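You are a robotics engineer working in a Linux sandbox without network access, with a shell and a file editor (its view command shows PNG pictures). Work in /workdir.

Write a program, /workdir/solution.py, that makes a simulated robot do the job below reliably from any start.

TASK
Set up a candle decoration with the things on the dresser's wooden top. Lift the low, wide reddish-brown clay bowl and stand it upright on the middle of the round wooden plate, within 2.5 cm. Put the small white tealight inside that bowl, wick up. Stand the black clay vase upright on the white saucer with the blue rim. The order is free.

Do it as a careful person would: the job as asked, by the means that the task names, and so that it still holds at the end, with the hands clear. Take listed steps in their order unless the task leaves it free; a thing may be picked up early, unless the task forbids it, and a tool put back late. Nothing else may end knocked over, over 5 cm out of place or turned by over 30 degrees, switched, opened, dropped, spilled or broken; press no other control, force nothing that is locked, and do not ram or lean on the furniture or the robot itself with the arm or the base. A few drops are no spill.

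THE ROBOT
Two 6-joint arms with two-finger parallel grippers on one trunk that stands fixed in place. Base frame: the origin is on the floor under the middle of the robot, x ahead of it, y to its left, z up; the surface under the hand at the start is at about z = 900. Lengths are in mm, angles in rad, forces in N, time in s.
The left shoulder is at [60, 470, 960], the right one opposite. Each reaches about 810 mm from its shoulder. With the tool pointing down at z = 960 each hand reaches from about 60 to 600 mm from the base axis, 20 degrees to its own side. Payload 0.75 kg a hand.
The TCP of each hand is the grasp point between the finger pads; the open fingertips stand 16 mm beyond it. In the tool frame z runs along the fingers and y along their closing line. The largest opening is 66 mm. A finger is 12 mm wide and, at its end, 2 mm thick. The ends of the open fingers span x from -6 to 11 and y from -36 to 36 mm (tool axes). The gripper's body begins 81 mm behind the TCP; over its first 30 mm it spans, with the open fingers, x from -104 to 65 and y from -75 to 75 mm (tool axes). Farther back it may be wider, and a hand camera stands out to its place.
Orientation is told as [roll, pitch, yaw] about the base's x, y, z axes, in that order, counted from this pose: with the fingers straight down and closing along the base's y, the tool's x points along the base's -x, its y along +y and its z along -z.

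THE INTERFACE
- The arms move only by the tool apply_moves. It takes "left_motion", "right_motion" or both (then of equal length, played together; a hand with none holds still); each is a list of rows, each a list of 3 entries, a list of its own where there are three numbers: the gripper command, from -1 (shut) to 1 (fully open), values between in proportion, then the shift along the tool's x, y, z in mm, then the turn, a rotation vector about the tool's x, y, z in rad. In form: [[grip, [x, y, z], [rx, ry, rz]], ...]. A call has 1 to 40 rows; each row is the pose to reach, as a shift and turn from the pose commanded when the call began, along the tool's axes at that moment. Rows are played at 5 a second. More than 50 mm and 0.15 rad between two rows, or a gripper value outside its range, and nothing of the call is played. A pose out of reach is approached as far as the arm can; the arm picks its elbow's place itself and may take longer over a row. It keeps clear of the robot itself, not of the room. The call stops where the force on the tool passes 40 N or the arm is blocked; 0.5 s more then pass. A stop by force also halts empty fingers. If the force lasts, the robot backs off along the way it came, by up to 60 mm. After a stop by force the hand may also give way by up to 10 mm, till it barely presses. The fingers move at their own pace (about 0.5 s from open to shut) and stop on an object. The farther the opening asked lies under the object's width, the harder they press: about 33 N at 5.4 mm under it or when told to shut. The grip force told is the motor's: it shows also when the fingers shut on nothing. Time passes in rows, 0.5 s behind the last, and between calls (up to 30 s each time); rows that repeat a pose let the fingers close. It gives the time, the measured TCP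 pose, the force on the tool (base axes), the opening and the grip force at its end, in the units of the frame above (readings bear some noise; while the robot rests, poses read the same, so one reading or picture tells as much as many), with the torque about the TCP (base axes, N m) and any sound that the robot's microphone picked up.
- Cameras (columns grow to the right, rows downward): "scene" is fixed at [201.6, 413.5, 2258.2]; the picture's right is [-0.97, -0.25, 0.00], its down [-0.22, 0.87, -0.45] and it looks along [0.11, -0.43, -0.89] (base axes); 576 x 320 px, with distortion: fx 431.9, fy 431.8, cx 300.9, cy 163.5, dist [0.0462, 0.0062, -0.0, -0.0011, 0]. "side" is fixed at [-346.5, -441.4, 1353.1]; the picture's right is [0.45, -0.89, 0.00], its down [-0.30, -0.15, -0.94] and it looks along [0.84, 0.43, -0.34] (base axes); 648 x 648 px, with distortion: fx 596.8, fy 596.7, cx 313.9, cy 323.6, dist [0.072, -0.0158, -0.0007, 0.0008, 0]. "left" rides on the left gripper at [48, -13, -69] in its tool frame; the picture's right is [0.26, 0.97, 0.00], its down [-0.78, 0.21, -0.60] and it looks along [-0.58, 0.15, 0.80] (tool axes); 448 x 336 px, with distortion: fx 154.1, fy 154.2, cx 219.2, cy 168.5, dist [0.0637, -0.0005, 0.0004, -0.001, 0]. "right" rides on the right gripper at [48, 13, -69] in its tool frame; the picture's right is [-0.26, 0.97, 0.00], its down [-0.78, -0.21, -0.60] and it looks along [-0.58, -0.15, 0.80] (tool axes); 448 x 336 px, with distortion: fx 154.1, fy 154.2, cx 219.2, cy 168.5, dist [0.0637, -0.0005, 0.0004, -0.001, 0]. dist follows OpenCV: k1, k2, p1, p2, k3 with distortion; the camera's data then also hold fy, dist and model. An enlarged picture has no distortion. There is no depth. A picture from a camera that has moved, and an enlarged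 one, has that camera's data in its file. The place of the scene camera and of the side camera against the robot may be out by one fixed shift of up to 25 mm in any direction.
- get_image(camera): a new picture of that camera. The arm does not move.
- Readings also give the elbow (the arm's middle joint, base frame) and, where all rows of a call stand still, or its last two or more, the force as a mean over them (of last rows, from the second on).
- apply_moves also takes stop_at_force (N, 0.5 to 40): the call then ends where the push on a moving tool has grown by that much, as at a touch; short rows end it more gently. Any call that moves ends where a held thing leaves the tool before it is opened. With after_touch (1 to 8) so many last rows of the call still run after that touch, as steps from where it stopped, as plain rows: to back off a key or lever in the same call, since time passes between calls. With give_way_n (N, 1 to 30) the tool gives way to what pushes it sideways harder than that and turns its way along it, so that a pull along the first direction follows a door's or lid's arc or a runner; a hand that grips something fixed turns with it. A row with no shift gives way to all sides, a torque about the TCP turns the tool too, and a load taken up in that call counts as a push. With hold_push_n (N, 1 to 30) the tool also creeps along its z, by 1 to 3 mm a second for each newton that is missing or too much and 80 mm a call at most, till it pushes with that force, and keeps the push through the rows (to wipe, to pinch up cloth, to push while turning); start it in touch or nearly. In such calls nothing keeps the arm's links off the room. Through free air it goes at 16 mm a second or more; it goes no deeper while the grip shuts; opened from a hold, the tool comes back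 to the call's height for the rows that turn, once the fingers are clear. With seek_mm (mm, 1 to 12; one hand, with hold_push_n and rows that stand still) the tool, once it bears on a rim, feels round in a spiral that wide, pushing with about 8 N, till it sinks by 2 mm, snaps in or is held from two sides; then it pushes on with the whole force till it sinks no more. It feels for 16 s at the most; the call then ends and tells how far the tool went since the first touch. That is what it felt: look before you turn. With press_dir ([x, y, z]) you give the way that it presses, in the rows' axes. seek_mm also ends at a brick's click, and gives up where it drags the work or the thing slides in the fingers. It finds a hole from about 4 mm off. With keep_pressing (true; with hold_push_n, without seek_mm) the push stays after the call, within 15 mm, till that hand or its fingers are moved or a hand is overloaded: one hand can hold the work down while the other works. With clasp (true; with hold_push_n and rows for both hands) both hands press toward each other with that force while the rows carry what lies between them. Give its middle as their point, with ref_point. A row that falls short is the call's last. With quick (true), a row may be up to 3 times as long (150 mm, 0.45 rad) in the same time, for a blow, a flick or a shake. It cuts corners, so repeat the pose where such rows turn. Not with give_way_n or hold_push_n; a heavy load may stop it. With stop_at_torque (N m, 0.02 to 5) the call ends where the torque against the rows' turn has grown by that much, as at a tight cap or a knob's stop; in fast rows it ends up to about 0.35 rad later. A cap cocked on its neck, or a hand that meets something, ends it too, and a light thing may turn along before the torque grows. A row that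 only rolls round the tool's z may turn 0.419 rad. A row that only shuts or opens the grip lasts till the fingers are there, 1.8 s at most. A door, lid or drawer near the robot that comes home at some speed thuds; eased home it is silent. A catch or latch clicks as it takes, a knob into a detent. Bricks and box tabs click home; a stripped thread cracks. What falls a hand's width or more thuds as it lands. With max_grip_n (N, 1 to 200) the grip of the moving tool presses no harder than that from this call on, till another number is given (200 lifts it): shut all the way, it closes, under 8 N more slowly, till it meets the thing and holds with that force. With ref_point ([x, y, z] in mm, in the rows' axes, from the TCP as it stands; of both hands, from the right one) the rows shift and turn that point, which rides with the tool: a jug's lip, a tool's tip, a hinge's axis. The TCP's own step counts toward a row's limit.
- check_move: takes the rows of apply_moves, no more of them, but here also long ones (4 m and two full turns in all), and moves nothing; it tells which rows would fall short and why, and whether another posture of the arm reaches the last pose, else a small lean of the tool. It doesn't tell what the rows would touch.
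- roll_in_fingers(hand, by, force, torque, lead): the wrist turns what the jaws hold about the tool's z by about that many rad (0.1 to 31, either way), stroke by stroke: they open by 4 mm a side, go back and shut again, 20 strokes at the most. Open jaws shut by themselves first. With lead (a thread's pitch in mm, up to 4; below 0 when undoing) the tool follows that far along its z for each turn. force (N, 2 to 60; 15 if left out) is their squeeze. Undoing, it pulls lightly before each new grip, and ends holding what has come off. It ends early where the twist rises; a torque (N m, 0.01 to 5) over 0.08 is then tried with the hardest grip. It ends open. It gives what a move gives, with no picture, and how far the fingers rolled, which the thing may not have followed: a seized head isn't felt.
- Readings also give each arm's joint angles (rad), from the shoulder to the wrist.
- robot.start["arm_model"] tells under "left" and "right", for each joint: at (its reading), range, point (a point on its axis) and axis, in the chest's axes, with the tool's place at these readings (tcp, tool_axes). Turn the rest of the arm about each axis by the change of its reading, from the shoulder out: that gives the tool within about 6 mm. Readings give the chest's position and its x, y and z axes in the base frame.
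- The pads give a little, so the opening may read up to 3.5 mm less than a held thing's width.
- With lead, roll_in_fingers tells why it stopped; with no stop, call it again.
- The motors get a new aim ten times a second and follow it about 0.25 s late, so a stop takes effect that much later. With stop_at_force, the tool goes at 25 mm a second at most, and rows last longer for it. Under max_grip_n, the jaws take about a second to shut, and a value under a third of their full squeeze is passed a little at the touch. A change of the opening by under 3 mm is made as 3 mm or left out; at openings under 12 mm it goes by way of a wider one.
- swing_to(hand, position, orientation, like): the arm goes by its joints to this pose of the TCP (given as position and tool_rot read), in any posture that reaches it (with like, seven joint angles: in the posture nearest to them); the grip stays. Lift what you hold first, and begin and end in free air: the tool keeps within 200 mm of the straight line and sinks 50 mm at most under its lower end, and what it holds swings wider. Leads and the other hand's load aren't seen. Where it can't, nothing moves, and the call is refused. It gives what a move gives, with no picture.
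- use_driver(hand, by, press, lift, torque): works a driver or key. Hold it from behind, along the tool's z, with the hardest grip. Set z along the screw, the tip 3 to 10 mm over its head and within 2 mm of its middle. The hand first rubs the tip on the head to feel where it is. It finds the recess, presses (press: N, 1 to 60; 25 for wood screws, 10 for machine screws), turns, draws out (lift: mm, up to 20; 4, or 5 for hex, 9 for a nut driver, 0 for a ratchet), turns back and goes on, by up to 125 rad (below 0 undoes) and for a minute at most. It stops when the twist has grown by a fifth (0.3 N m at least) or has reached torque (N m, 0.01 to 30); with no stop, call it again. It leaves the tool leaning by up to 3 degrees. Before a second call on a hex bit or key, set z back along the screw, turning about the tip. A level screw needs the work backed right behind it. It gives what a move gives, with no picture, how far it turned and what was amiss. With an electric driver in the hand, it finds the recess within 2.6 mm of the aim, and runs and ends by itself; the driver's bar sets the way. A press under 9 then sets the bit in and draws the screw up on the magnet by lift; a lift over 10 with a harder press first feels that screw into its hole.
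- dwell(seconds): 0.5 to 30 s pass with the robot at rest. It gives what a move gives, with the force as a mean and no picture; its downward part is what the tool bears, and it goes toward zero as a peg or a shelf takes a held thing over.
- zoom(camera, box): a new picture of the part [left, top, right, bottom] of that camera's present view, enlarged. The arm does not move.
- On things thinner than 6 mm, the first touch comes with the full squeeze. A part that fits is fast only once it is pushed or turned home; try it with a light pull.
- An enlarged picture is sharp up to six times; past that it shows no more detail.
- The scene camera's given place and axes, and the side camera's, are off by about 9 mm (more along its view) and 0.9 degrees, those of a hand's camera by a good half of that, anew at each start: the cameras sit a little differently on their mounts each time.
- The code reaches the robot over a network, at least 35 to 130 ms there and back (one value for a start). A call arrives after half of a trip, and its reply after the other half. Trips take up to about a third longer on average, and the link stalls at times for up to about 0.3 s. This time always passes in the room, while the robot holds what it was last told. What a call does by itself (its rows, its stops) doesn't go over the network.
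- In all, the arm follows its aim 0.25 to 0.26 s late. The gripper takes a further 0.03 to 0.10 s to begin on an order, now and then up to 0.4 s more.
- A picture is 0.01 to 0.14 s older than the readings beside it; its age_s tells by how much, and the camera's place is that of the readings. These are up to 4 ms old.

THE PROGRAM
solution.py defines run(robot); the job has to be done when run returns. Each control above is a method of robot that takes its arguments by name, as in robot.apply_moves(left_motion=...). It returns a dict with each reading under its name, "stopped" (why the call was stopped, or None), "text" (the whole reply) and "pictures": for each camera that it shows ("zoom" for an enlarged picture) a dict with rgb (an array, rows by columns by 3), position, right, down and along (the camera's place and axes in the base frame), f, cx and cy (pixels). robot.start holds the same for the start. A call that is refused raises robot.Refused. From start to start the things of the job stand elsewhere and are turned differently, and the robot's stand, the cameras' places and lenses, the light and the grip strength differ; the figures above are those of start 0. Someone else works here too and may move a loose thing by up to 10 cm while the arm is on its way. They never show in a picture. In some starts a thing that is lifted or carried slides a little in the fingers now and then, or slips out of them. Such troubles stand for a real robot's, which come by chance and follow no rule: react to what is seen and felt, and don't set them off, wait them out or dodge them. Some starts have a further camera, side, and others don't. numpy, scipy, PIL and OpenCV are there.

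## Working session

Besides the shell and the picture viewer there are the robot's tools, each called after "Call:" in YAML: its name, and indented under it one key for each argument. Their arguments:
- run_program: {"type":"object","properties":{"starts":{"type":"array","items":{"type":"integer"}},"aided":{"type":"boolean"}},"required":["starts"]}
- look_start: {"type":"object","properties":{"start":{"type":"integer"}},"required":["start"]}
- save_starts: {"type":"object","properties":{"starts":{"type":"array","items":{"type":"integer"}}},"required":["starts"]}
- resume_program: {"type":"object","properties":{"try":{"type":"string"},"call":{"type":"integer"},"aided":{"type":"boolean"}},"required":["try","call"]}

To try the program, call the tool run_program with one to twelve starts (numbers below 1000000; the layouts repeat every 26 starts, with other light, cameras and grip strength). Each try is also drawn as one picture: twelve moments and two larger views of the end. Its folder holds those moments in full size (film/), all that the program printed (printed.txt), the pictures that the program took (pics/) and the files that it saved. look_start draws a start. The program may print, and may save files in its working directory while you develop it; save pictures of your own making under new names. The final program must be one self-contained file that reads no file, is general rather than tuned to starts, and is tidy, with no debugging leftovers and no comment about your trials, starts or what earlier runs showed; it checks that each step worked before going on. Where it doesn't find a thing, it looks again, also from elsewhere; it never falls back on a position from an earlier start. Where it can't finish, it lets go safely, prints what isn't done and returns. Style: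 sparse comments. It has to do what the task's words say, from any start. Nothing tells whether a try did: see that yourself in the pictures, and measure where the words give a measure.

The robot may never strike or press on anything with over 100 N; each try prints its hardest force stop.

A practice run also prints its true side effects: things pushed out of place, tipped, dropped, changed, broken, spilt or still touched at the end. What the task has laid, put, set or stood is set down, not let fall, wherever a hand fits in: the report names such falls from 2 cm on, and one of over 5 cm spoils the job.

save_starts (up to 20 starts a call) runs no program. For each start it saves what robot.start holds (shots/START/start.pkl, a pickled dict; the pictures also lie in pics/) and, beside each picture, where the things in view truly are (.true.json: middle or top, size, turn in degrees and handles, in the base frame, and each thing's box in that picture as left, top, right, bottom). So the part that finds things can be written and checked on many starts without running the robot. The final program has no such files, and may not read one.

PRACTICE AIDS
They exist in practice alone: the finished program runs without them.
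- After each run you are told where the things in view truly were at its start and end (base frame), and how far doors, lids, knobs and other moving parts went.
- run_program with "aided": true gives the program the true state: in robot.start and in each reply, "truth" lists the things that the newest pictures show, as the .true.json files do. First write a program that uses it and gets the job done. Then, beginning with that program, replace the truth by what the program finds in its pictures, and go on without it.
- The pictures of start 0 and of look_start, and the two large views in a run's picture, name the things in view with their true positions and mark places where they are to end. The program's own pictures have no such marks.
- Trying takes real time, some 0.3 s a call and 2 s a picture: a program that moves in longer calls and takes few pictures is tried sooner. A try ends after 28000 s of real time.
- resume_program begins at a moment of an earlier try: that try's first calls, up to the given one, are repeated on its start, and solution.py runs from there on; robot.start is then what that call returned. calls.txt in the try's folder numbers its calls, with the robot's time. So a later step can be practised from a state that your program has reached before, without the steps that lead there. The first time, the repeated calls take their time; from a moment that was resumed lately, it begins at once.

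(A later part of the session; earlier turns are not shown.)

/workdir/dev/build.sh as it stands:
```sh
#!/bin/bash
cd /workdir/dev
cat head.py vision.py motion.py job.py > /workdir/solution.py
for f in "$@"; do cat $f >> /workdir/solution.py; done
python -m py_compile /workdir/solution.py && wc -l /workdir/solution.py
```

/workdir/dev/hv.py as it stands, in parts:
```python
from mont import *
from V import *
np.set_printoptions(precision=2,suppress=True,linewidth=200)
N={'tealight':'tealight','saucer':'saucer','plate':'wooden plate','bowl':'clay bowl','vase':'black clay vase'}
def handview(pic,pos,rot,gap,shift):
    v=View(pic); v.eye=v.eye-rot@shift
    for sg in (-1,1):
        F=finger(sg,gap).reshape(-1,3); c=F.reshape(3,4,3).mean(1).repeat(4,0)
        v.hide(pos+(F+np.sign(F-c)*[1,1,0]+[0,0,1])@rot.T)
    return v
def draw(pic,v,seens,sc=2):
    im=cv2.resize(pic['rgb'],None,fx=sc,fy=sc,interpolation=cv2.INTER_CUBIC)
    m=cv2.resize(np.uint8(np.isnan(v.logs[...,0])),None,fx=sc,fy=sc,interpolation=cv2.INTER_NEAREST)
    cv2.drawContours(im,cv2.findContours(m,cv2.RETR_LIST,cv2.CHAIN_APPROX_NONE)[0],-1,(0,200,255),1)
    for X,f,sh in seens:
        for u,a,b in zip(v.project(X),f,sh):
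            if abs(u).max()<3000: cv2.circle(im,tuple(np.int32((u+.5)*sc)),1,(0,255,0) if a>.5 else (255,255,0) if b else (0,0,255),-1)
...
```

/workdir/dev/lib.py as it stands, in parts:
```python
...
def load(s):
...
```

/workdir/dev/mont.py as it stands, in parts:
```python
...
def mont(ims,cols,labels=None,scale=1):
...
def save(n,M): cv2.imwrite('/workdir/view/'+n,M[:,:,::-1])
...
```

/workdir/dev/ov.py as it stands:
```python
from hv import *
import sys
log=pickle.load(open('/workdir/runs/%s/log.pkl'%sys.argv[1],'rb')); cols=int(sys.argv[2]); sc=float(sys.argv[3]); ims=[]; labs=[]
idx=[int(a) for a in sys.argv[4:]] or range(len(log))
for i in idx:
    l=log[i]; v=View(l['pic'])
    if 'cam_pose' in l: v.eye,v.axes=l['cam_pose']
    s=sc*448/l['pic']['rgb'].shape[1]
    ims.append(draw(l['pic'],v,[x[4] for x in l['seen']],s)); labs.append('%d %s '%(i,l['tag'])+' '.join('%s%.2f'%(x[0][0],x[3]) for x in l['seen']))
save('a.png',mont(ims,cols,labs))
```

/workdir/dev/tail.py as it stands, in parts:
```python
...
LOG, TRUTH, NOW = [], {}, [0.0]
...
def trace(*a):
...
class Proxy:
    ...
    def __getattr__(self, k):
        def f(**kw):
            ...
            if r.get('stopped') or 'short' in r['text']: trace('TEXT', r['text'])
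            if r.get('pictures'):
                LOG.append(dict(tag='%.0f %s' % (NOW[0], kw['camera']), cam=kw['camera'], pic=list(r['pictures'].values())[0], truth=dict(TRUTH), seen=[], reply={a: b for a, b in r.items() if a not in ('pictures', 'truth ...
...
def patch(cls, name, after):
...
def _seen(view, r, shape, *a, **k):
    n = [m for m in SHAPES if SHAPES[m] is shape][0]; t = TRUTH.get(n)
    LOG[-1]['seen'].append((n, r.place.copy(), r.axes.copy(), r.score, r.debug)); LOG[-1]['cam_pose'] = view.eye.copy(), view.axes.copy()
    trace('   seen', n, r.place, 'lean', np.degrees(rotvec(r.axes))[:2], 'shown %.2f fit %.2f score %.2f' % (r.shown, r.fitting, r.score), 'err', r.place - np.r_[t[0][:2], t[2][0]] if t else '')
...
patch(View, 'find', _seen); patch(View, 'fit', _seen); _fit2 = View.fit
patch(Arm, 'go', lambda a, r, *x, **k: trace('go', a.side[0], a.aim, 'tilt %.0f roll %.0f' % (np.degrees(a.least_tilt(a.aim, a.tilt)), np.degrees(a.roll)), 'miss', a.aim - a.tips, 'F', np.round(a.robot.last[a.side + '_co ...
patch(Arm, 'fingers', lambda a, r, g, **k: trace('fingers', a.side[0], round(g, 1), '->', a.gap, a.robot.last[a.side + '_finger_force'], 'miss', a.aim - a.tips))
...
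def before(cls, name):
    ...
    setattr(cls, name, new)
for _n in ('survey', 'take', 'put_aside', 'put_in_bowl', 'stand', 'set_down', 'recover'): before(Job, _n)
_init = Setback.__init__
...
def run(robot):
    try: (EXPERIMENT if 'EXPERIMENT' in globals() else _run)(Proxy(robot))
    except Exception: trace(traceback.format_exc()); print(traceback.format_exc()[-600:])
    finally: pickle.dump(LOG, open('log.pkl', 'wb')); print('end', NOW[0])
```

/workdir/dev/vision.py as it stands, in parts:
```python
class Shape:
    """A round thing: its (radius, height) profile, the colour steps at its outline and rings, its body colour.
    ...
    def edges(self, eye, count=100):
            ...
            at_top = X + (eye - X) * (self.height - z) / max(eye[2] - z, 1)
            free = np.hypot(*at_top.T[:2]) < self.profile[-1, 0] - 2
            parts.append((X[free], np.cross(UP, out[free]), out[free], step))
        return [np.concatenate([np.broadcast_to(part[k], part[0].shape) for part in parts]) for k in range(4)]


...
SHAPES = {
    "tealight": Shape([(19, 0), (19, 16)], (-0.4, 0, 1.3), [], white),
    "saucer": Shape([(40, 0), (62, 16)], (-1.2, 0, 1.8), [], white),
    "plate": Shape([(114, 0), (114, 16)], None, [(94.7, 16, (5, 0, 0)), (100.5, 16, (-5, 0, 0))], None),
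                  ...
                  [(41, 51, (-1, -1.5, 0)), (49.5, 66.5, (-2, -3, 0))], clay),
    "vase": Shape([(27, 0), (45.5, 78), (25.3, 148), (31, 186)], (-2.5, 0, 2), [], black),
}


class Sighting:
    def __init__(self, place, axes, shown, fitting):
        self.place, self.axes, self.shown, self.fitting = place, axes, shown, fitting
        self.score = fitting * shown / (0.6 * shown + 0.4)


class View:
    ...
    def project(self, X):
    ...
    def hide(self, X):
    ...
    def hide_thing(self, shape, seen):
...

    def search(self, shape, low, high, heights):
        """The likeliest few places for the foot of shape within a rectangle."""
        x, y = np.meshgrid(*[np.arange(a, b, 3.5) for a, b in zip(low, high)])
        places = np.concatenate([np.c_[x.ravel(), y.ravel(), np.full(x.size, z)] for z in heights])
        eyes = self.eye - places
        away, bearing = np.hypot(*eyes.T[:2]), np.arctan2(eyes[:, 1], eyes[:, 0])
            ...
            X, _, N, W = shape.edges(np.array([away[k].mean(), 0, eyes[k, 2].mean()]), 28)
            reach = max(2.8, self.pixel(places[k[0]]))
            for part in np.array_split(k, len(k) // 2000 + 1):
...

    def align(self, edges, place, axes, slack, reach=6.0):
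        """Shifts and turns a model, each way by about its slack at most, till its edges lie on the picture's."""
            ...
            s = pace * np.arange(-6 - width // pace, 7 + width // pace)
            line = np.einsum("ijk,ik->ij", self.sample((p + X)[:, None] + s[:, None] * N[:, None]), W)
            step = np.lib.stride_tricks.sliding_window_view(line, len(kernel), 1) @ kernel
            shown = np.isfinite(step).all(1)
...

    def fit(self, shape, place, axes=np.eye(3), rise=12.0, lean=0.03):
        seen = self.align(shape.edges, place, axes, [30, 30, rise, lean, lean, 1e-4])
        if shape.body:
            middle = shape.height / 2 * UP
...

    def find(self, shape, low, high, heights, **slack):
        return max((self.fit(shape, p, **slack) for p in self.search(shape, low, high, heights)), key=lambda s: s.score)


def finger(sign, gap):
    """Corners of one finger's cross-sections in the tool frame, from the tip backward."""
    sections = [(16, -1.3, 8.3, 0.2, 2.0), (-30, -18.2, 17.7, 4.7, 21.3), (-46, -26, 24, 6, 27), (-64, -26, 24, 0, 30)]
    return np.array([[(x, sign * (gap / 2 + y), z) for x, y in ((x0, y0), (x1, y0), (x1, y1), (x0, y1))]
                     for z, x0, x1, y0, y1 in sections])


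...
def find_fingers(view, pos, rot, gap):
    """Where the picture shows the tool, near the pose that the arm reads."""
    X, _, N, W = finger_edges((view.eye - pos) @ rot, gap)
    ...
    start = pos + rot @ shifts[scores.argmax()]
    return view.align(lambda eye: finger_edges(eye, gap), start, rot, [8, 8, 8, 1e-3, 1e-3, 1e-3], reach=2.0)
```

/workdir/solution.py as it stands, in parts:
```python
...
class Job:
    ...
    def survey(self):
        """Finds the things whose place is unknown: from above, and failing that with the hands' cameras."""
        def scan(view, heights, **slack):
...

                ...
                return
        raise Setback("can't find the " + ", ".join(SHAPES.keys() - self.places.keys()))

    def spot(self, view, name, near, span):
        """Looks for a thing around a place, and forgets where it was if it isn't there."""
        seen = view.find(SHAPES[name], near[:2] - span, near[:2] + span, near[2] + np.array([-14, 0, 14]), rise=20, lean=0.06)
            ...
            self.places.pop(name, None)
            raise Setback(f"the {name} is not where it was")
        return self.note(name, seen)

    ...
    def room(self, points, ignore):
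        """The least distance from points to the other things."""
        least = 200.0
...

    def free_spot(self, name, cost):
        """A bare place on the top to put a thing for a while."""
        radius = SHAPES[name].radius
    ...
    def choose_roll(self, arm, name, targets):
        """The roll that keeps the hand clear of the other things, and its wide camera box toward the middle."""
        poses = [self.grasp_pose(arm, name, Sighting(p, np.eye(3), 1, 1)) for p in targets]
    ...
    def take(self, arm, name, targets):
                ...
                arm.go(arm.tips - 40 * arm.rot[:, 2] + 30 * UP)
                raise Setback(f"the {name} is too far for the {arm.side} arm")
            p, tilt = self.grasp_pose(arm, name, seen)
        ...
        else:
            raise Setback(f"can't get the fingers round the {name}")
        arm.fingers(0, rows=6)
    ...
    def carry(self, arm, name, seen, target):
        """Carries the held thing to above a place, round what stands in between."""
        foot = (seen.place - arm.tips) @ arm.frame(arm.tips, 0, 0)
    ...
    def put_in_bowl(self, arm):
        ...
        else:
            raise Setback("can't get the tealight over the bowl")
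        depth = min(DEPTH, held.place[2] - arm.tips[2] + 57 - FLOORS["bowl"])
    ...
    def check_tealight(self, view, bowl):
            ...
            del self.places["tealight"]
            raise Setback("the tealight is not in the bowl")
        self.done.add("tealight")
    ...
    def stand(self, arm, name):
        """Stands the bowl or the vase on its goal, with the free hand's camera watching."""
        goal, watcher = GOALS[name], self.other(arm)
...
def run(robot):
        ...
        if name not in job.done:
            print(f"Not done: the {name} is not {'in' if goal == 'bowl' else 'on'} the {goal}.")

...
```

View /workdir/view/a.png

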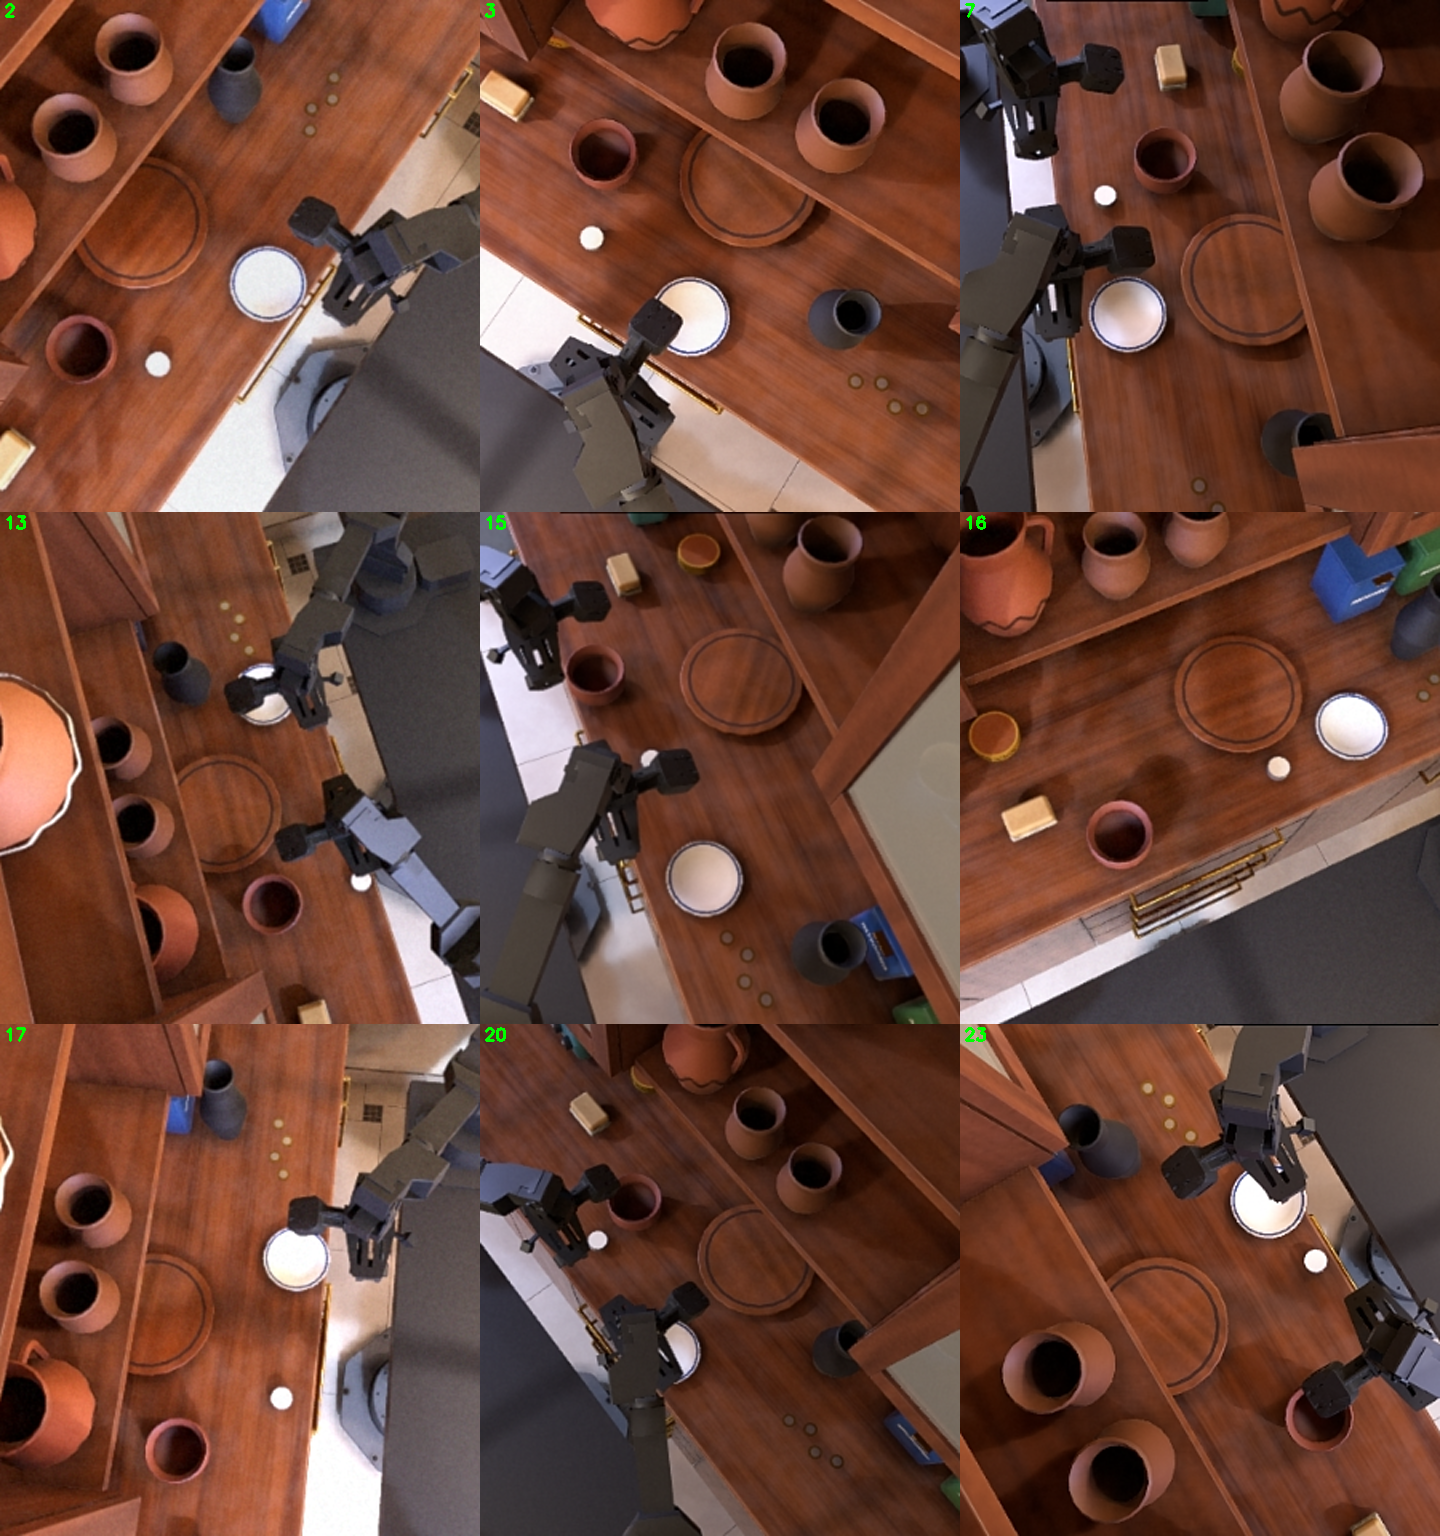

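```bash
cd /workdir/dev && mkdir -p old && cp head.py vision.py motion.py job.py tail.py old/ && cat > head.py <<'EOF'
"""Puts the tealight into the clay bowl, the bowl on the wooden plate and the vase on the saucer."""
from collections import Counter, namedtuple

import cv2
import numpy as np
from scipy.spatial.transform import Rotation

TOP = 900.0
UP = np.array([0.0, 0.0, 1.0])
UPRIGHT = np.eye(3)


class Setback(Exception):
    """A step has to be given up and begun anew."""


def turn(v):
    return Rotation.from_rotvec(v).as_matrix()


def rotvec(R):
    return Rotation.from_matrix(R).as_rotvec()


def norm(v):
    return float(np.linalg.norm(v))


def unit(v):
    return v / np.linalg.norm(v, axis=-1, keepdims=True)


def apart(p, q):
    return norm((p - q)[:2])


def cuboid(p, half, height):
    return p + np.mgrid[-1:2:2, -1:2:2, 0:2].reshape(3, -1).T * [half, half, height]
EOF
python - <<'EOF'
s=open('vision.py').read()
s=s.replace('''            free = np.hypot(*at_top.T[:2]) < self.profile[-1, 0] - 2
''','''            free = np.hypot(*at_top.T[:2]) < self.profile[-1, 0] - 2
            if self.outline:
                free &= np.sum(out * unit(eye - X), 1) > -0.45
''')
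s=s.replace('''(31, 186)], (-2.5, 0, 2), [], black),
}
''','''(31, 186)], (-2.5, 0, 1.5), [], black),
}
SHADED_TEALIGHT = Shape(SHAPES["tealight"].profile, (-2, 7, -4), [], None)
''')
s=s.replace('''    def __init__(self, place, axes, shown, fitting):
''','''    """A thing's foot and axes, how much of its edge lies in the picture, and how much of that fits."""

    def __init__(self, place, axes=UPRIGHT, shown=1.0, fitting=1.0):
''')
s=s.replace('''        self.score = fitting * shown / (0.6 * shown + 0.4)
''','''        self.score = fitting * shown / (0.6 * shown + 0.4)
        self.lean = norm(axes[:2, 2])
''')
s=s.replace('''    def search(self, shape, low, high, heights):
        """The likeliest few places for the foot of shape within a rectangle."""
        x, y = np.meshgrid(*[np.arange(a, b, 3.5) for a, b in zip(low, high)])
        places = np.concatenate([np.c_[x.ravel(), y.ravel(), np.full(x.size, z)] for z in heights])
''','''    def search(self, shape, near, span):
        """The likeliest few places for the foot of shape, up to span from near along each axis."""
        grid = [step * np.arange(-(half // step), half // step + 1) for half, step in zip(span, (4, 4, 12))]
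        places = near + np.reshape(np.meshgrid(*grid), (3, -1)).T
''')
s=s.replace("reach = max(2.8, self.pixel","reach = max(3.2, self.pixel")
s=s.replace('''            line = np.einsum("ijk,ik->ij", self.sample((p + X)[:, None] + s[:, None] * N[:, None]), W)
''','''            across = (p + X)[:, None] + s[:, None] * N[:, None]
            line = np.einsum("ijk,ik->ij", sum(self.sample(across + t * pace * T[:, None]) for t in (-4, 0, 4)) / 3, W)
''')
s=s.replace('''    def fit(self, shape, place, axes=np.eye(3), rise=12.0, lean=0.03):
        seen = self.align(shape.edges, place, axes, [30, 30, rise, lean, lean, 1e-4])
''','''    def fit(self, shape, place, axes=UPRIGHT, rise=25.0, lean=0.1):
        seen = self.align(shape.edges, place, axes, [30, 30, rise, lean, lean, 1e-4], min(9.0, shape.radius / 3))
''')
s=s.replace('''    def find(self, shape, low, high, heights, **slack):
        return max((self.fit(shape, p, **slack) for p in self.search(shape, low, high, heights)), key=lambda s: s.score)
''','''    def find(self, shape, near, span, axes=UPRIGHT, **slack):
        fits = [self.fit(shape, p, axes, **slack) for p in [near] + self.search(shape, near, span)]
        return max(fits, key=lambda seen: seen.score)
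''')
s=s.replace("def align(self, edges, place, axes, slack, reach=6.0):","def align(self, edges, place, axes, slack, reach):")
s=s.replace('''    """Corners of one finger's cross-sections in the tool frame, from the tip backward."""
    sections = [(16, -1.3, 8.3, 0.2, 2.0), (-30, -18.2, 17.7, 4.7, 21.3), (-46, -26, 24, 6, 27), (-64, -26, 24, 0, 30)]
''','''    """Corners of one finger's cross-sections, along the tool's axes from the place between the tips."""
    sections = [(0, -4.8, 4.8, 0.2, 2), (-46, -21.7, 14.2, 4.7, 21.3), (-62, -29.5, 20.5, 6, 27), (-80, -29.5, 20.5, 0, 30)]
''')
s=s.replace('''    """Where the picture shows the tool, near''','''    """Where the picture shows the fingertips, near''')
s=s.replace("[8, 8, 8, 1e-3, 1e-3, 1e-3], reach=2.0)","[8, 8, 8, 1e-3, 1e-3, 1e-3], 2.0)")
open('vision.py','w').write(s)
EOF
cat > motion.py <<'EOF'


class Arm:
    """One arm. Its poses are the place between the fingertips, a tilt away from the shoulder, and a roll.

    The motors' readings are off by a skew of the tool and by a height, which the camera's sightings make good."""

    DOWN = np.diag([-1.0, 1.0, -1.0])
    TIPS = np.array([3.5, 0.0, 16.0])
    STRETCH, WIDE, READY, HIGH = 596.0, 66.0, 220.0, TOP + 225

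    def __init__(self, robot, side):
        self.robot, self.side = robot, side
        self.outward = 1 if side == "left" else -1
        model = robot.start["arm_model"][side]
        chain = np.array([model["point"][i] for i in (1, 3, 5)] + [model["tcp"]])
        self.shoulder = chain[0] + robot.start["chest position"]
        self.upper, self.fore, hand = np.linalg.norm(np.diff(chain, axis=0), axis=1)
        self.hand = self.TIPS + hand * UP
        self.skew, self.raised = UPRIGHT, 0.0
        self.learnt = np.zeros((3, 6))
        self.grip, self.load, self.parked = 1.0, None, False
        self.read(robot.start)
        self.start_from(self.tips, self.rot)
        self.view = View(robot.start["pictures"][side])
        self.mount = (self.view.eye - self.tips) @ self.rot, self.rot.T @ self.view.axes
        self.mount_score = 0.0

    def read(self, reply):
        self.reply = reply
        rot = Rotation.from_euler("xyz", reply[f"{self.side}_tool_rot"]).as_matrix() @ self.DOWN
        self.tips = reply[f"{self.side}_position"] + rot @ self.TIPS + self.raised * UP
        self.rot = rot @ self.skew
        self.gap = float(reply[f"{self.side}_finger_gap"])

    def start_from(self, p, R):
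        self.q = self.joints(p, R)
        self.commanded = self.pose(self.q)
        self.aim, self.tilt = p, float(np.arcsin(R[:, 2] @ self.heading(p)))
        M = self.frame(p, self.tilt, 0).T @ R
        self.roll = float(np.arctan2(M[1, 0], M[0, 0]))

    def level(self, seen, height):
        """Corrects the readings so that what was seen stands upright at this height. Gives its place then."""
        place = self.tips + (seen.place - self.tips) @ seen.axes
        self.skew = self.skew @ self.rot.T @ seen.axes.T @ self.rot
        self.raised += height - place[2]
        self.aim = self.aim + (height - place[2]) * UP
        self.read(self.reply)
        return np.r_[place[:2], height]

    def held(self):
        return Sighting(self.tips + self.rot @ self.load.foot, self.rot @ self.load.axes)

    def distance(self, p):
        return apart(p, self.shoulder)

    def heading(self, p):
        return unit((p[:3] - self.shoulder) * [1, 1, 0])

    def toward(self, p, distance, z):
        return np.r_[(self.shoulder + distance * self.heading(p))[:2], z]

    def frame(self, p, tilt, roll):
        h = self.heading(p)
        angles = np.broadcast_arrays(np.arctan2(h[1], h[0]), np.pi - tilt, roll)
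        return Rotation.from_euler("ZYZ", np.stack(angles, -1)).as_matrix()

    def wrist(self, p, R):
        return p - self.raised * UP - R @ self.skew.T @ self.hand - self.shoulder

    def least_tilt(self, p, tilt, roll):
        tilts = np.arange(tilt, max(tilt, 1.0) + 0.004, 0.004)
        stretch = np.linalg.norm(self.wrist(p, self.frame(p, tilts, roll)), axis=1)
        return tilts[np.maximum(stretch, self.STRETCH).argmin()]

    def attitude(self, p, tilt, roll):
        return self.frame(p, self.least_tilt(p, tilt, roll), roll)

    def joints(self, p, R):
        w, a, b = self.wrist(p, R), self.upper, self.fore
        elbow = np.arccos(np.clip((w @ w - a * a - b * b) / (2 * a * b), -1, 0.99))
        lift = np.arctan2(norm(w[:2]), w[2]) - np.arctan2(b * np.sin(elbow), a + b * np.cos(elbow))
        waist = np.arctan2(w[1], w[0])
        wrist = Rotation.from_euler("ZY", [waist, lift + elbow]).as_matrix().T @ R @ self.skew.T
        return np.r_[waist, lift, elbow, Rotation.from_matrix(wrist).as_euler("ZYZ")]

    def pose(self, q):
        """The TCP's pose as the motors reckon it."""
        upper, fore = Rotation.from_euler("ZY", [[q[0], q[1]], [q[0], q[1] + q[2]]]).as_matrix()
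        R = fore @ Rotation.from_euler("ZYZ", q[3:]).as_matrix()
        return self.shoulder + self.upper * upper[:, 2] + self.fore * fore[:, 2] + R @ (self.hand - self.TIPS), R

    def lead(self, p, way):
        """How far each joint's command must lie ahead of it to overcome friction, by the way (-1, 0, 1) it turns."""
        rising = -max(0.012, 0.135e-3 * (self.distance(p) - 180))
        back = self.learnt[0] + [-0.001, rising, -0.018, 0, 0, 0]
        ahead = self.learnt[2] + [0.001, 0, 0.003, 0, 0, 0]
        return (back + ahead + way * (ahead - back)) / 2

    def play(self, rows):
        """Plays rows of (grip, joint commands)."""
        poses, grips = [self.commanded], []
        for grip, q in rows:
            (p0, R0), (p, R) = poses[-1], self.pose(q)
            spin = rotvec(R0.T @ R)
            n = int(max(norm(p - p0) / 48, norm(spin) / 0.145)) + 1
            poses += [(p0 + (p - p0) * k / n, R0 @ turn(spin * k / n)) for k in range(1, n + 1)]
            grips += [float(grip)] * n
        self.parked = False
        for i in range(0, len(grips), 40):
            (p0, R0), *part = poses[i:i + 41]
            motion = [[g, ((p - p0) @ R0).tolist(), rotvec(R0.T @ R).tolist()] for g, (p, R) in zip(grips[i:], part)]
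            self.read(self.robot.apply_moves(**{f"{self.side}_motion": motion}))
            if self.reply["stopped"] or "short" in self.reply["text"]:
                self.start_from(self.tips, self.rot)
                raise Setback(f"the {self.side} arm was stopped: {self.reply['stopped'] or 'out of reach'}")
            self.commanded = part[-1]

    def go(self, p, tilt=None, roll=None, pace=32.0, free=True):
        """Moves in a straight line, at pace mm a row at most. After a free move, what it misses is learnt."""
        a = np.r_[self.aim, self.tilt, self.roll]
        b = np.r_[p, self.tilt if tilt is None else tilt, self.roll if roll is None else roll]
        swing = norm([norm(self.heading(a) - self.heading(b)), *(b - a)[3:]])
        n = int(1.4 * max(norm((b - a)[:3]), swing / 0.004) / pace) + 1
        shares = np.sin(np.pi / 2 * np.arange(n + 1) / n) ** 2
        path = a + np.outer(shares, b - a)
        qs = np.array([self.joints(s[:3], self.attitude(s[:3], *s[3:])) for s in path])
        qs += np.outer(1 - shares, self.q - qs[0])
        last, way, rows = self.q, np.zeros(6), []
        for s, q in zip(path[1:], qs[1:]):
            turning = abs(q - last) > 0.0015
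            way, last = np.where(turning, np.sign(q - last), way), np.where(turning, q, last)
            rows.append((self.grip, q + self.lead(s, way)))
        self.aim, self.tilt, self.roll = b[:3], b[3], b[4]
        self.play(rows)
        J = np.array([self.pose(q + 1e-4 * e)[0] - self.pose(q)[0] for e in np.eye(6)[:3]]).T / 1e-4
        missed = np.r_[np.linalg.solve(J.T @ J + 100 * np.eye(3), J.T @ (self.aim - self.tips)), 0, 0, 0]
        self.q = q - missed
        if free:
            self.learnt[np.int32(way) + 1, range(6)] += 0.8 * missed
            self.learnt = np.clip(self.learnt, -0.03, 0.03)

    def reach(self, p, tilt=None, roll=None, pace=20.0, within=2.0):
        for _ in range(3):
            self.go(p, tilt, roll, pace)
            if norm(self.aim - self.tips) < within:
                break

    def fingers(self, gap, rows=2):
        before, self.grip = 2 * self.gap / self.WIDE - 1, float(np.clip(2 * gap / self.WIDE - 1, -1, 1))
        q = self.q + self.lead(self.tips, 0)
        self.play([(np.clip(g, -1, 1), q) for g in np.r_[np.linspace(before, self.grip, rows + 1)[1:], self.grip]])

    def back_off(self, by):
        self.go(self.tips - by * self.rot[:, 2], pace=14)

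    def draw_back(self):
        if self.distance(self.aim) > self.READY + 1 or self.aim[2] < self.HIGH - 1:
            self.go(self.toward(self.aim, min(self.READY, self.distance(self.aim)), self.HIGH))

    def come_to(self, p, tilt, roll):
        """Goes to a pose by way of the free air in front of the dresser."""
        self.draw_back()
        self.go(self.toward(p, min(self.READY, self.distance(p)), self.HIGH), tilt, roll)
        self.go(p)

    def park(self):
        if self.parked:
            return
        self.draw_back()
        self.skew, self.raised = UPRIGHT, 0.0
        p = np.r_[self.shoulder[:2] + [130, 0], self.HIGH]
        self.go(p, 0, 0)
        tcp = p - self.DOWN @ self.TIPS
        self.read(self.robot.swing_to(hand=self.side, position=tcp.tolist(), orientation=[0, 0, 0]))
        self.start_from(p, self.DOWN)
        if self.grip < 1:
            self.fingers(self.WIDE)
        self.parked = True

    def place_camera(self, view):
        view.eye, view.axes = self.tips + self.rot @ self.mount[0], self.rot @ self.mount[1]
        return view

    def look(self, around=None):
        """A picture of the hand's camera, enlarged to the points around, with the fingers blanked out."""
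        if around is None:
            picture = self.robot.get_image(camera=self.side)["pictures"][self.side]
        else:
            picture = self.robot.zoom(camera=self.side, box=self.place_camera(self.view).box(around))["pictures"]["zoom"]
        view = self.place_camera(View(picture))
        if around is None and self.gap > 55 and self.mount_score < 0.9:
            self.calibrate(view)
        for sign in (-1, 1):
            corners = finger(sign, self.gap)
            corners += np.sign(corners - corners.mean(1, keepdims=True)) + 0.5 * UP
            view.hide(self.tips + corners.reshape(-1, 3) @ self.rot.T)
        return view

    def calibrate(self, view):
        """Takes the camera's place on the hand from where it sees the fingers."""
        seen = find_fingers(view, self.tips, self.rot, self.gap)
        if seen.score > max(self.mount_score + 0.02, 0.6):
            self.mount = (view.eye - seen.place) @ self.rot, self.mount[1]
            self.mount_score = seen.score
            self.place_camera(view)

    def body(self, p, tilt, roll, gap):
        """Points on the fingers, the gripper, its cameras and the forearm at a pose."""
        R = self.attitude(p, tilt, roll)
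        fingers = np.r_[finger(1, gap), finger(-1, gap)]
        blocks = [np.mgrid[-33:28:30, -80:81:20, -127:-96:30], np.mgrid[-108:63:13, -25:26:25, -127:-96:30],
                  np.mgrid[42:63:20, -25:26:25, -96:-75:20], np.mgrid[-38:33:35, -35:36:35, -245:-135:25]]
        points = np.concatenate([fingers.reshape(-1, 3), (fingers[0::4] + fingers[1::4]).reshape(-1, 3) / 2]
                                + [block.reshape(3, -1).T for block in blocks])
        q = self.joints(p, R)
        fore = turn(q[0] * UP) @ [np.sin(q[1] + q[2]), 0, np.cos(q[1] + q[2])]
        return np.r_[p + points @ R.T, p - R @ self.hand - np.outer(range(0, 300, 25), fore) - 35 * UP]
EOF
cat > job.py <<'EOF'


GOALS = {"tealight": "bowl", "bowl": "plate", "vase": "saucer"}
FLOORS = {"bowl": 5.0, "plate": 16.0, "saucer": 7.0}
SURE = {"tealight": 0.75, "saucer": 0.45, "plate": 0.35, "bowl": 0.33, "vase": 0.4}
MIDDLE, EXTENT = np.array([495.0, -170.0, TOP]), np.array([225.0, 510.0, 0.0])
NECK, DEPTH = 57.0, 27.0

# How each thing is held: the tips' offset along the heading and their height, the least tilt, the opening on the
# way in, the openings that show a hold, the height it is carried at, and how far out it may be taken and put down.
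Hold = namedtuple("Hold", "ahead height tilt opening widths lift take put")
HOLDS = {
    "tealight": Hold(0, 10, 0.0, 60, (30, 42), 95, 665, 620),
    "bowl": Hold(-44, 53, 0.38, 36, (1.5, 16), 44, 745, 745),
    "vase": Hold(7, 143, 0.87, 66, (36, 60), 44, 700, 700),
}
Load = namedtuple("Load", "name foot axes home")


class Job:
    def __init__(self, robot):
        self.robot = robot
        self.arms = [Arm(robot, "left"), Arm(robot, "right")]
        self.places, self.done = {}, set()
        self.scene, self.scene_shift = None, np.zeros(3)

    def other(self, arm):
        return self.arms[arm is self.arms[0]]

    def nearest(self, p):
        return min(self.arms, key=lambda arm: arm.distance(p))

    def floor(self, name, p):
        """The height at which a thing stands at p."""
        bases = [base for base in FLOORS if base != name and base in self.places and name in HOLDS]
        return TOP + sum(FLOORS[base] for base in bases if apart(p, self.places[base]) < SHAPES[base].radius - 10)

    def note(self, name, p):
        self.places[name] = np.r_[p[:2], self.floor(name, p)]

    def from_above(self, points):
        box = View(self.robot.start["pictures"]["scene"]).box(points)
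        view = View(self.robot.zoom(camera="scene", box=box)["pictures"]["zoom"])
        view.eye += self.scene_shift
        return view

    def survey(self, wanted):
        """Finds the things whose place is unknown: from above, and failing that with the hands' cameras."""
        def scan(view, span, **slack):
            for name in SHAPES.keys() - self.places.keys():
                seen = view.find(SHAPES[name], MIDDLE, EXTENT + span * UP, **slack)
                if seen.score > SURE[name] and abs(seen.place[2] - TOP) < 50:
                    self.note(name, seen.place)
            if "bowl" in self.places and "tealight" not in self.places:
                self.peek(view, view.fit(SHAPES["bowl"], self.places["bowl"], **slack))
            return wanted <= self.places.keys()

        for arm in self.arms:
            arm.park()
            if arm.mount_score < 0.9:
                arm.look()
        self.scene = self.from_above(MIDDLE + EXTENT * cuboid(0, 0.9, 0))
        if scan(self.scene, 0, rise=6, lean=0.005):
            return
        for y in (300, 0, -300):
            if scan(self.from_above(cuboid(MIDDLE + [0, y, 0], 190, 0)), 0, rise=6, lean=0.005):
                return
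        for side, y in ((0, 150), (1, -100), (1, -450), (0, -100)):
            arm = self.arms[side]
            self.watch_from(arm, np.array([500.0, y, TOP]))
            if scan(arm.look(), 24, lean=0.05):
                return
            arm.park()
        raise Setback("can't find the " + " and the ".join(wanted - self.places.keys()))

    def spot(self, view, name, near, span, axes=UPRIGHT):
        """Looks for a thing around a place, and forgets where it was if it isn't there."""
        seen = view.find(SHAPES[name], near, (span, span, 36), axes, lean=0.04 if name == "tealight" else 0.1)
        if seen.score < SURE[name] or abs(seen.place[2] - near[2]) > 60:
            self.places.pop(name, None)
            raise Setback(f"the {name} is not where it was")
        return seen

    def sight(self, arm, view, name):
        """Finds a standing thing in a hand's picture, and levels that arm by it."""
        seen = self.spot(view, name, self.places[name], 140)
        place = arm.level(seen, self.floor(name, seen.place))
        arm.place_camera(view)
        shift = (place - self.places[name]) * [1, 1, 0]
        if not self.scene_shift.any() and norm(shift) < 55:
            self.scene_shift = shift
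            self.scene.eye += shift
            self.places = {thing: p + shift for thing, p in self.places.items()}
        self.places[name] = place
        return place

    def peek(self, view, bowl):
        """Whether the tealight is seen standing in the bowl."""
        seen = view.find(SHADED_TEALIGHT, bowl.place + FLOORS["bowl"] * UP, (20, 20, 0), rise=3, lean=0.05)
        inside = seen.score > 0.4 and apart(seen.place, bowl.place) < 25
        if inside:
            self.done.add("tealight")
            self.note("tealight", bowl.place)
        return inside

    def room(self, points, ignore):
        """The least distance from points to the other things."""
        least = 200.0
        for name, place in self.places.items():
            if name not in ignore:
                shape, (x, y, z) = SHAPES[name], (points - place).T
                beside = np.hypot(x, y) - np.interp(z, *shape.profile.T[::-1])
                least = min(least, np.maximum(beside, z - shape.height).min())
        return least

    def free_spot(self, name, cost):
        """A bare place on the top to put a thing for a while."""
        radius = SHAPES[name].radius
        around = np.mgrid[-3:4, -3:4, 0:1].reshape(3, -1).T * (radius + 20) / 3

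        def merit(p):
            r, g, b = self.scene.sample(p + around[None])[0].T
            bare = np.mean((abs(r - b) < 0.35) & (abs(g) < 0.7))
            return min(self.room(p[None] + 10 * UP, [name]) - radius, 60) + 60 * bare - cost(p)

        return max((np.array([x, y, TOP]) for x in np.arange(345 + radius, 500, 10) for y in range(-200, 201, 10)), key=merit)

    def grasp_pose(self, arm, name, place, roll):
        hold = HOLDS[name]
        p = place + hold.ahead * arm.heading(place) + hold.height * UP
        return p, arm.least_tilt(p, hold.tilt, roll)

    def choose_roll(self, arm, name, target):
        """The roll that keeps the hand clear of the other things, and its wide camera box toward the middle."""
        places, ignore = [self.places[name]], [name]
        if name == "bowl":
            places, ignore = places + [target], ignore + ["tealight", "plate"]
            rolls = {-arm.outward * np.pi / 2: 0, arm.outward * np.pi / 2: 15}
        elif name == "tealight":
            most = min(np.pi / 2, 0.06 / (self.grasp_pose(arm, name, places[0], 0)[1] + 0.01))
            rolls = {roll: 4 * abs(roll) + 3 * abs(roll - arm.roll) for roll in np.linspace(-most, most, 13)}
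        else:
            return 0.0

        def merit(roll):
            poses = [self.grasp_pose(arm, name, place, roll) for place in places]
            return min(25, *(self.room(arm.body(*pose, roll, HOLDS[name].opening), ignore) for pose in poses)) - rolls[roll]

        return max(rolls, key=merit)

    def take(self, arm, name, target):
        """Comes up to a thing by sight, grips it and lifts it."""
        hold, off = HOLDS[name], 110
        self.other(arm).park()
        roll = self.choose_roll(arm, name, target)
        p, tilt = self.grasp_pose(arm, name, self.places[name], roll)
        arm.come_to(p - off * arm.frame(p, tilt, roll)[:, 2], tilt, roll)
        for _ in range(9):
            place = self.sight(arm, arm.look(), name)
            if arm.distance(place) > hold.take + (15 if arm is not self.nearest(place) else 45):
                raise Setback(f"the {name} is too far for the {arm.side} arm")
            if off == 110:
                roll = self.choose_roll(arm, name, target)
                if abs(arm.gap - hold.opening) > 3:
                    arm.fingers(hold.opening)
            p, tilt = self.grasp_pose(arm, name, place, roll)
            along = arm.frame(p, tilt, roll)[:, 2]
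            if off == 0 and norm(p - arm.tips) < 3.5:
                break
            if norm(np.cross(p - arm.tips, along)) > (22 if off == 110 else 12) or abs(roll - arm.roll) > 0.4:
                if off < 110:
                    arm.back_off(110 - off)
                off = 110
            else:
                off = 50 if off == 110 else 0
            arm.reach(p - off * along, tilt, roll, within=2 + off / 15)
        else:
            raise Setback(f"can't get the fingers round the {name}")
        arm.fingers(0, rows=6)
        # The bowl's lip settles flat between the fingers, however the hand is tilted.
        R = arm.frame(p, hold.tilt, roll) if name == "bowl" else arm.rot
        arm.load = Load(name, (place - p) @ R, R.T, place)
        self.done.discard(name)
        self.check_hold(arm)
        arm.go(arm.tips + 40 * UP, pace=10)

    def holds(self, arm):
        least, most = HOLDS[arm.load.name].widths
        return least < arm.gap < most

    def check_hold(self, arm):
        if not self.holds(arm):
            raise Setback(f"the {arm.load.name} is not in the fingers")

    def over(self, arm, place, lift):
        """Where the tips must be for the held thing to hang lift above a place."""
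        p = arm.aim
        for _ in range(3):
            R = arm.attitude(p, arm.tilt, arm.roll)
            low_edge = SHAPES[arm.load.name].profile[0, 0] * norm((R @ arm.load.axes)[:2, 2])
            p = place + (lift + low_edge) * UP - R @ arm.load.foot
        return p

    def carry(self, arm, target):
        """Carries the held thing to above a place, round what stands in between."""
        name = arm.load.name
        start, end = (np.r_[p[:2], TOP + HOLDS[name].lift] for p in (arm.held().place, target))
        if start[2] > arm.held().place[2] + 10:
            arm.go(self.over(arm, start, 0), pace=18)
        self.check_hold(arm)

        def room(via):
            path = np.r_[np.linspace(start, via, 12), np.linspace(via, end, 12)]
            return min(self.room(path, [name, "tealight", "plate", "saucer"]) - SHAPES[name].radius, 20)

        middle = (start + end) / 2
        via = max((middle - pull * arm.heading(middle) for pull in (0, 40, 80, 120)), key=room)
        if apart(via, middle):
            arm.go(self.over(arm, via, 0), pace=18)
        arm.go(self.over(arm, end, 0), roll=0 if name == "tealight" else None, pace=20)
        self.check_hold(arm)

    def set_down(self, arm, drop, doubt):
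        """Lowers the hand by drop, give or take doubt, till the held thing bears. Then lets go."""
        rest = arm.tips[2] - drop
        arm.go(np.r_[arm.aim[:2], min(rest + doubt, arm.aim[2] - 2)], pace=10, free=False)
        lag = min(arm.tips[2] - arm.aim[2], 1.5)
        while arm.aim[2] > rest - doubt and arm.tips[2] - arm.aim[2] < lag + 2.5:
            arm.go(arm.aim - 3 * UP, free=False)
        self.check_hold(arm)
        opening, arm.load = HOLDS[arm.load.name].opening, None
        arm.fingers(opening, rows=6)
        arm.back_off(90)

    def put_down(self, arm, place):
        name = arm.load.name
        self.carry(arm, place)
        self.note(name, place)
        self.set_down(arm, arm.tips[2] - self.over(arm, place, 0)[2], 12)
        self.sight(arm, arm.look(), name)

    def put_in_bowl(self, arm):
        self.take(arm, "tealight", self.places["bowl"])
        arm.tilt = 0.0
        self.carry(arm, self.places["bowl"])
        above = 48
        for _ in range(8):
            view, held = arm.look(), arm.held()
            held = view.fit(SHAPES["tealight"], held.place, held.axes)
            view.hide_thing(SHAPES["tealight"], held)
            hangs = np.clip(arm.tips[2] - held.place[2], 5, 16)
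            neck = self.sight(arm, view, "bowl") + NECK * UP
            if arm.distance(neck) > HOLDS["tealight"].put + 15:
                raise Setback("the bowl is too far out for the tealight")
            along = arm.attitude(neck, 0, 0)[:, 2]
            aside = norm(np.cross(neck - arm.tips, along))
            if above < 0 and aside < 4:
                break
            if aside > 15:
                arm.back_off(max(48 - above, 1))
            above = 48 if aside > 15 else 26 if above > 26 or aside > 3 else -2
            arm.reach(neck - above * along, pace=12)
            self.check_hold(arm)
        else:
            raise Setback("can't get the tealight over the bowl")
        arm.go(neck + min(DEPTH, NECK - FLOORS["bowl"] - hangs) * along, pace=7, free=False)
        arm.load = None
        arm.fingers(arm.gap + 5.5, rows=3)
        arm.go(neck - 30 * along, pace=8)
        arm.fingers(arm.WIDE)
        self.check_tealight(arm)

    def check_tealight(self, arm):
        view = arm.look()
        if not self.peek(view, Sighting(self.sight(arm, view, "bowl"))):
            self.done.discard("tealight")
            self.places.pop("tealight", None)
            raise Setback("the tealight is not in the bowl")

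    def watch_from(self, arm, p):
        """Brings a free hand to where its camera sees a place, short of the cabinet overhead."""
        distance = np.clip(arm.distance(p) - 270, 180, min(540, (390 - arm.shoulder[0]) / arm.heading(p)[0]))
        tilt = np.clip(np.arctan2(arm.distance(p) - distance + 85, 200) - 0.25, 0.5, 0.9)
        arm.come_to(arm.toward(p, distance, TOP + 200), tilt, 0)

    def watch(self, watcher, name, expected):
        """Sees a thing and its goal in one picture. Gives the thing, and the way from its foot to the goal's middle."""
        goal = GOALS[name]
        view = watcher.look(np.r_[cuboid(self.places[goal], 140, 0), cuboid(expected.place, 70, SHAPES[name].height + 30)])
        middle = self.sight(watcher, view, goal) + FLOORS[goal] * UP
        seen = self.spot(view, name, expected.place, 60, expected.axes)
        return seen, middle - seen.place

    def stand(self, arm, name):
        """Stands the bowl or the vase on its goal, with the free hand's camera watching."""
        goal, watcher = GOALS[name], self.other(arm)
        self.take(arm, name, self.places[goal])
        self.carry(arm, self.places[goal])
        self.watch_from(watcher, self.places[goal])
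        for attempt in range(6):
            seen, way = self.watch(watcher, name, arm.held())
            drop = -way[2] - SHAPES[name].profile[0, 0] * seen.lean
            if apart(way, 0) < 4 + attempt and drop < 24:
                break
            target = arm.held().place + way
            if arm.distance(target) > HOLDS[name].put + 55:
                raise Setback(f"the {goal} is too far for the {arm.side} arm")
            arm.reach(self.over(arm, target, 16 if apart(way, 0) < 25 else 28), pace=12, within=3)
            self.check_hold(arm)
        else:
            raise Setback(f"can't get the {name} over the {goal}")
        self.note(name, self.places[goal])
        self.set_down(arm, drop, 6)
        seen, way = self.watch(watcher, name, Sighting(self.places[name]))
        self.note(name, seen.place)
        if apart(way, 0) > 18 or seen.lean > 0.15:
            raise Setback(f"the {name} doesn't stand on the middle of the {goal}")
        self.done.add(name)
        if name == "bowl" and "tealight" in self.done:
            arm.go(arm.tips + 40 * UP)
            self.check_tealight(arm)

    def bring(self, name):
        """One step toward getting a thing to its goal: all the way, or to where it is easier to go on from."""
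        hold, place, goal = HOLDS[name], self.places[name], self.places[GOALS[name]]
        excess = {arm: max(arm.distance(place) - hold.take, arm.distance(goal) - hold.put) for arm in self.arms}
        arm, giver, taker = min(excess, key=excess.get), self.nearest(place), self.nearest(goal)
        if name == "tealight" and taker.distance(goal) > hold.put:
            spot = self.free_spot("bowl", lambda p: 0.5 * max(taker.distance(p) - 540, 0) + 0.05 * apart(p, goal))
            self.take(taker, "bowl", spot)
            self.put_down(taker, spot)
        elif excess[arm] > 0 and giver is not taker:
            spot = self.free_spot(name, lambda p: 0.4 * max(0, *(a.distance(p) - hold.put + 50 for a in self.arms))
                                  + 0.03 * apart(p, place))
            self.take(giver, name, spot)
            self.put_down(giver, spot)
        elif name == "tealight":
            self.put_in_bowl(arm)
        else:
            self.stand(arm, name)

    def recover(self):
        """Puts back what is still held, and takes the hands away from the things."""
        for arm in sorted(self.arms, key=lambda arm: arm.load is not None):
            if arm.load and self.holds(arm):
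                try:
                    self.put_down(arm, arm.load.home)
                except Setback as setback:
                    print(setback)
            if arm.load:
                self.places.pop(arm.load.name, None)
                arm.load = None
            if arm.aim[2] < TOP + 190:
                arm.fingers(min(arm.gap + 5.5, arm.WIDE) if arm.gap > 20 else 30, rows=4)
                arm.back_off(60)
            arm.park()

    def work(self):
        tries = Counter()
        while True:
            name = next((name for name in GOALS if name not in self.done and tries[name] < 6), None)
            if name is None:
                break
            tries[name] += 1
            try:
                wanted = {name, GOALS[name]} if self.places else set(SHAPES)
                if not wanted <= self.places.keys():
                    self.survey(wanted)
                if name not in self.done:
                    self.bring(name)
            except Setback as setback:
                print(setback)
                self.recover()
        for arm in self.arms:
            arm.park()


def run(robot):
    job = Job(robot)
    job.work()
    for name, goal in GOALS.items():
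        if name not in job.done:
            print(f"Not done: the {name} is not {'in' if goal == 'bowl' else 'on'} the {goal}.")
EOF
python - <<'EOF'
s=open('tail.py').read()
s=s.replace("n = [m for m in SHAPES if SHAPES[m] is shape][0]; t","n = ([m for m in SHAPES if SHAPES[m] is shape] + ['tealight'])[0]; t")
s=s.replace("a.least_tilt(a.aim, a.tilt)","a.least_tilt(a.aim, a.tilt, a.roll)")
s=s.replace("""for _n in ('survey', 'take', 'put_aside', 'put_in_bowl', 'stand', 'set_down', 'recover'): before(Job, _n)""","""for _n in ('survey', 'take', 'put_down', 'put_in_bowl', 'stand', 'set_down', 'recover'): before(Job, _n)
patch(Arm, 'level', lambda a, r, s, h: trace('      level', a.side[0], r, 'skew', np.degrees(rotvec(a.skew)), 'raised %.1f' % a.raised))
_look = Arm.look
def _look2(self, *a):
    v = _look(self, *a); LOG[-1].update(hidden=np.packbits(np.isnan(v.logs[..., 0])), tips=self.tips.copy(), rot=self.rot.copy(), gap=self.gap, pose0=(v.eye.copy(), v.axes.copy()), load=self.load and self.load.name); return v
Arm.look = _look2
class Abort(BaseException): pass
MAX_SETBACKS, MAX_TIME, COUNT = 3, 420, [0]
_recover = Job.recover
def _recover2(self):
    COUNT[0] += 1
    if COUNT[0] >= MAX_SETBACKS or NOW[0] > MAX_TIME: raise Abort
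    _recover(self)
Job.recover = _recover2""")
s=s.replace("    except Exception: trace","    except Abort: print('aborted')\n    except Exception: trace")
s=s.replace("LOG[-1]['seen'].append((n, r.place.copy(), r.axes.copy(), r.score, r.debug));","LOG[-1]['seen'].append((n, r.place.copy(), r.axes.copy(), r.score, (view.project(r.debug[0]), *r.debug[1:]), view.eye.copy(), view.axes.copy()));")
open('tail.py','w').write(s)
s=open('ov.py').read()
open('ov.py','w').write('''from mont import *
import sys
log=pickle.load(open('/workdir/runs/%s/log.pkl'%sys.argv[1],'rb')); cols=int(sys.argv[2]); sc=float(sys.argv[3]); ims=[]; labs=[]
idx=[int(a) for a in sys.argv[4:]] or range(len(log))
for i in idx:
    l=log[i]; rgb=l['pic']['rgb']; s=sc*448/rgb.shape[1]
    im=cv2.resize(rgb,None,fx=s,fy=s,interpolation=cv2.INTER_CUBIC)
    if 'hidden' in l:
        m=np.unpackbits(l['hidden'])[:rgb.shape[0]*rgb.shape[1]].reshape(rgb.shape[:2]); m=cv2.resize(m,None,fx=s,fy=s,interpolation=cv2.INTER_NEAREST)
        cv2.drawContours(im,cv2.findContours(m,cv2.RETR_LIST,cv2.CHAIN_APPROX_NONE)[0],-1,(0,200,255),1)
    for x in l['seen']:
        for u,a,b in zip(*x[4]):
            if abs(u).max()<3000: cv2.circle(im,tuple(np.int32((u+.5)*s)),1,(0,255,0) if a>.5 else (255,255,0) if b else (0,0,255),-1)
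    ims.append(im); labs.append('%d %s '%(i,l['tag'])+' '.join('%s%.2f'%(x[0][0],x[3]) for x in l['seen']))
save('a.png',mont(ims,cols,labs))
''')
EOF
./build.sh tail.py
```

```text
935 /workdir/solution.py
```

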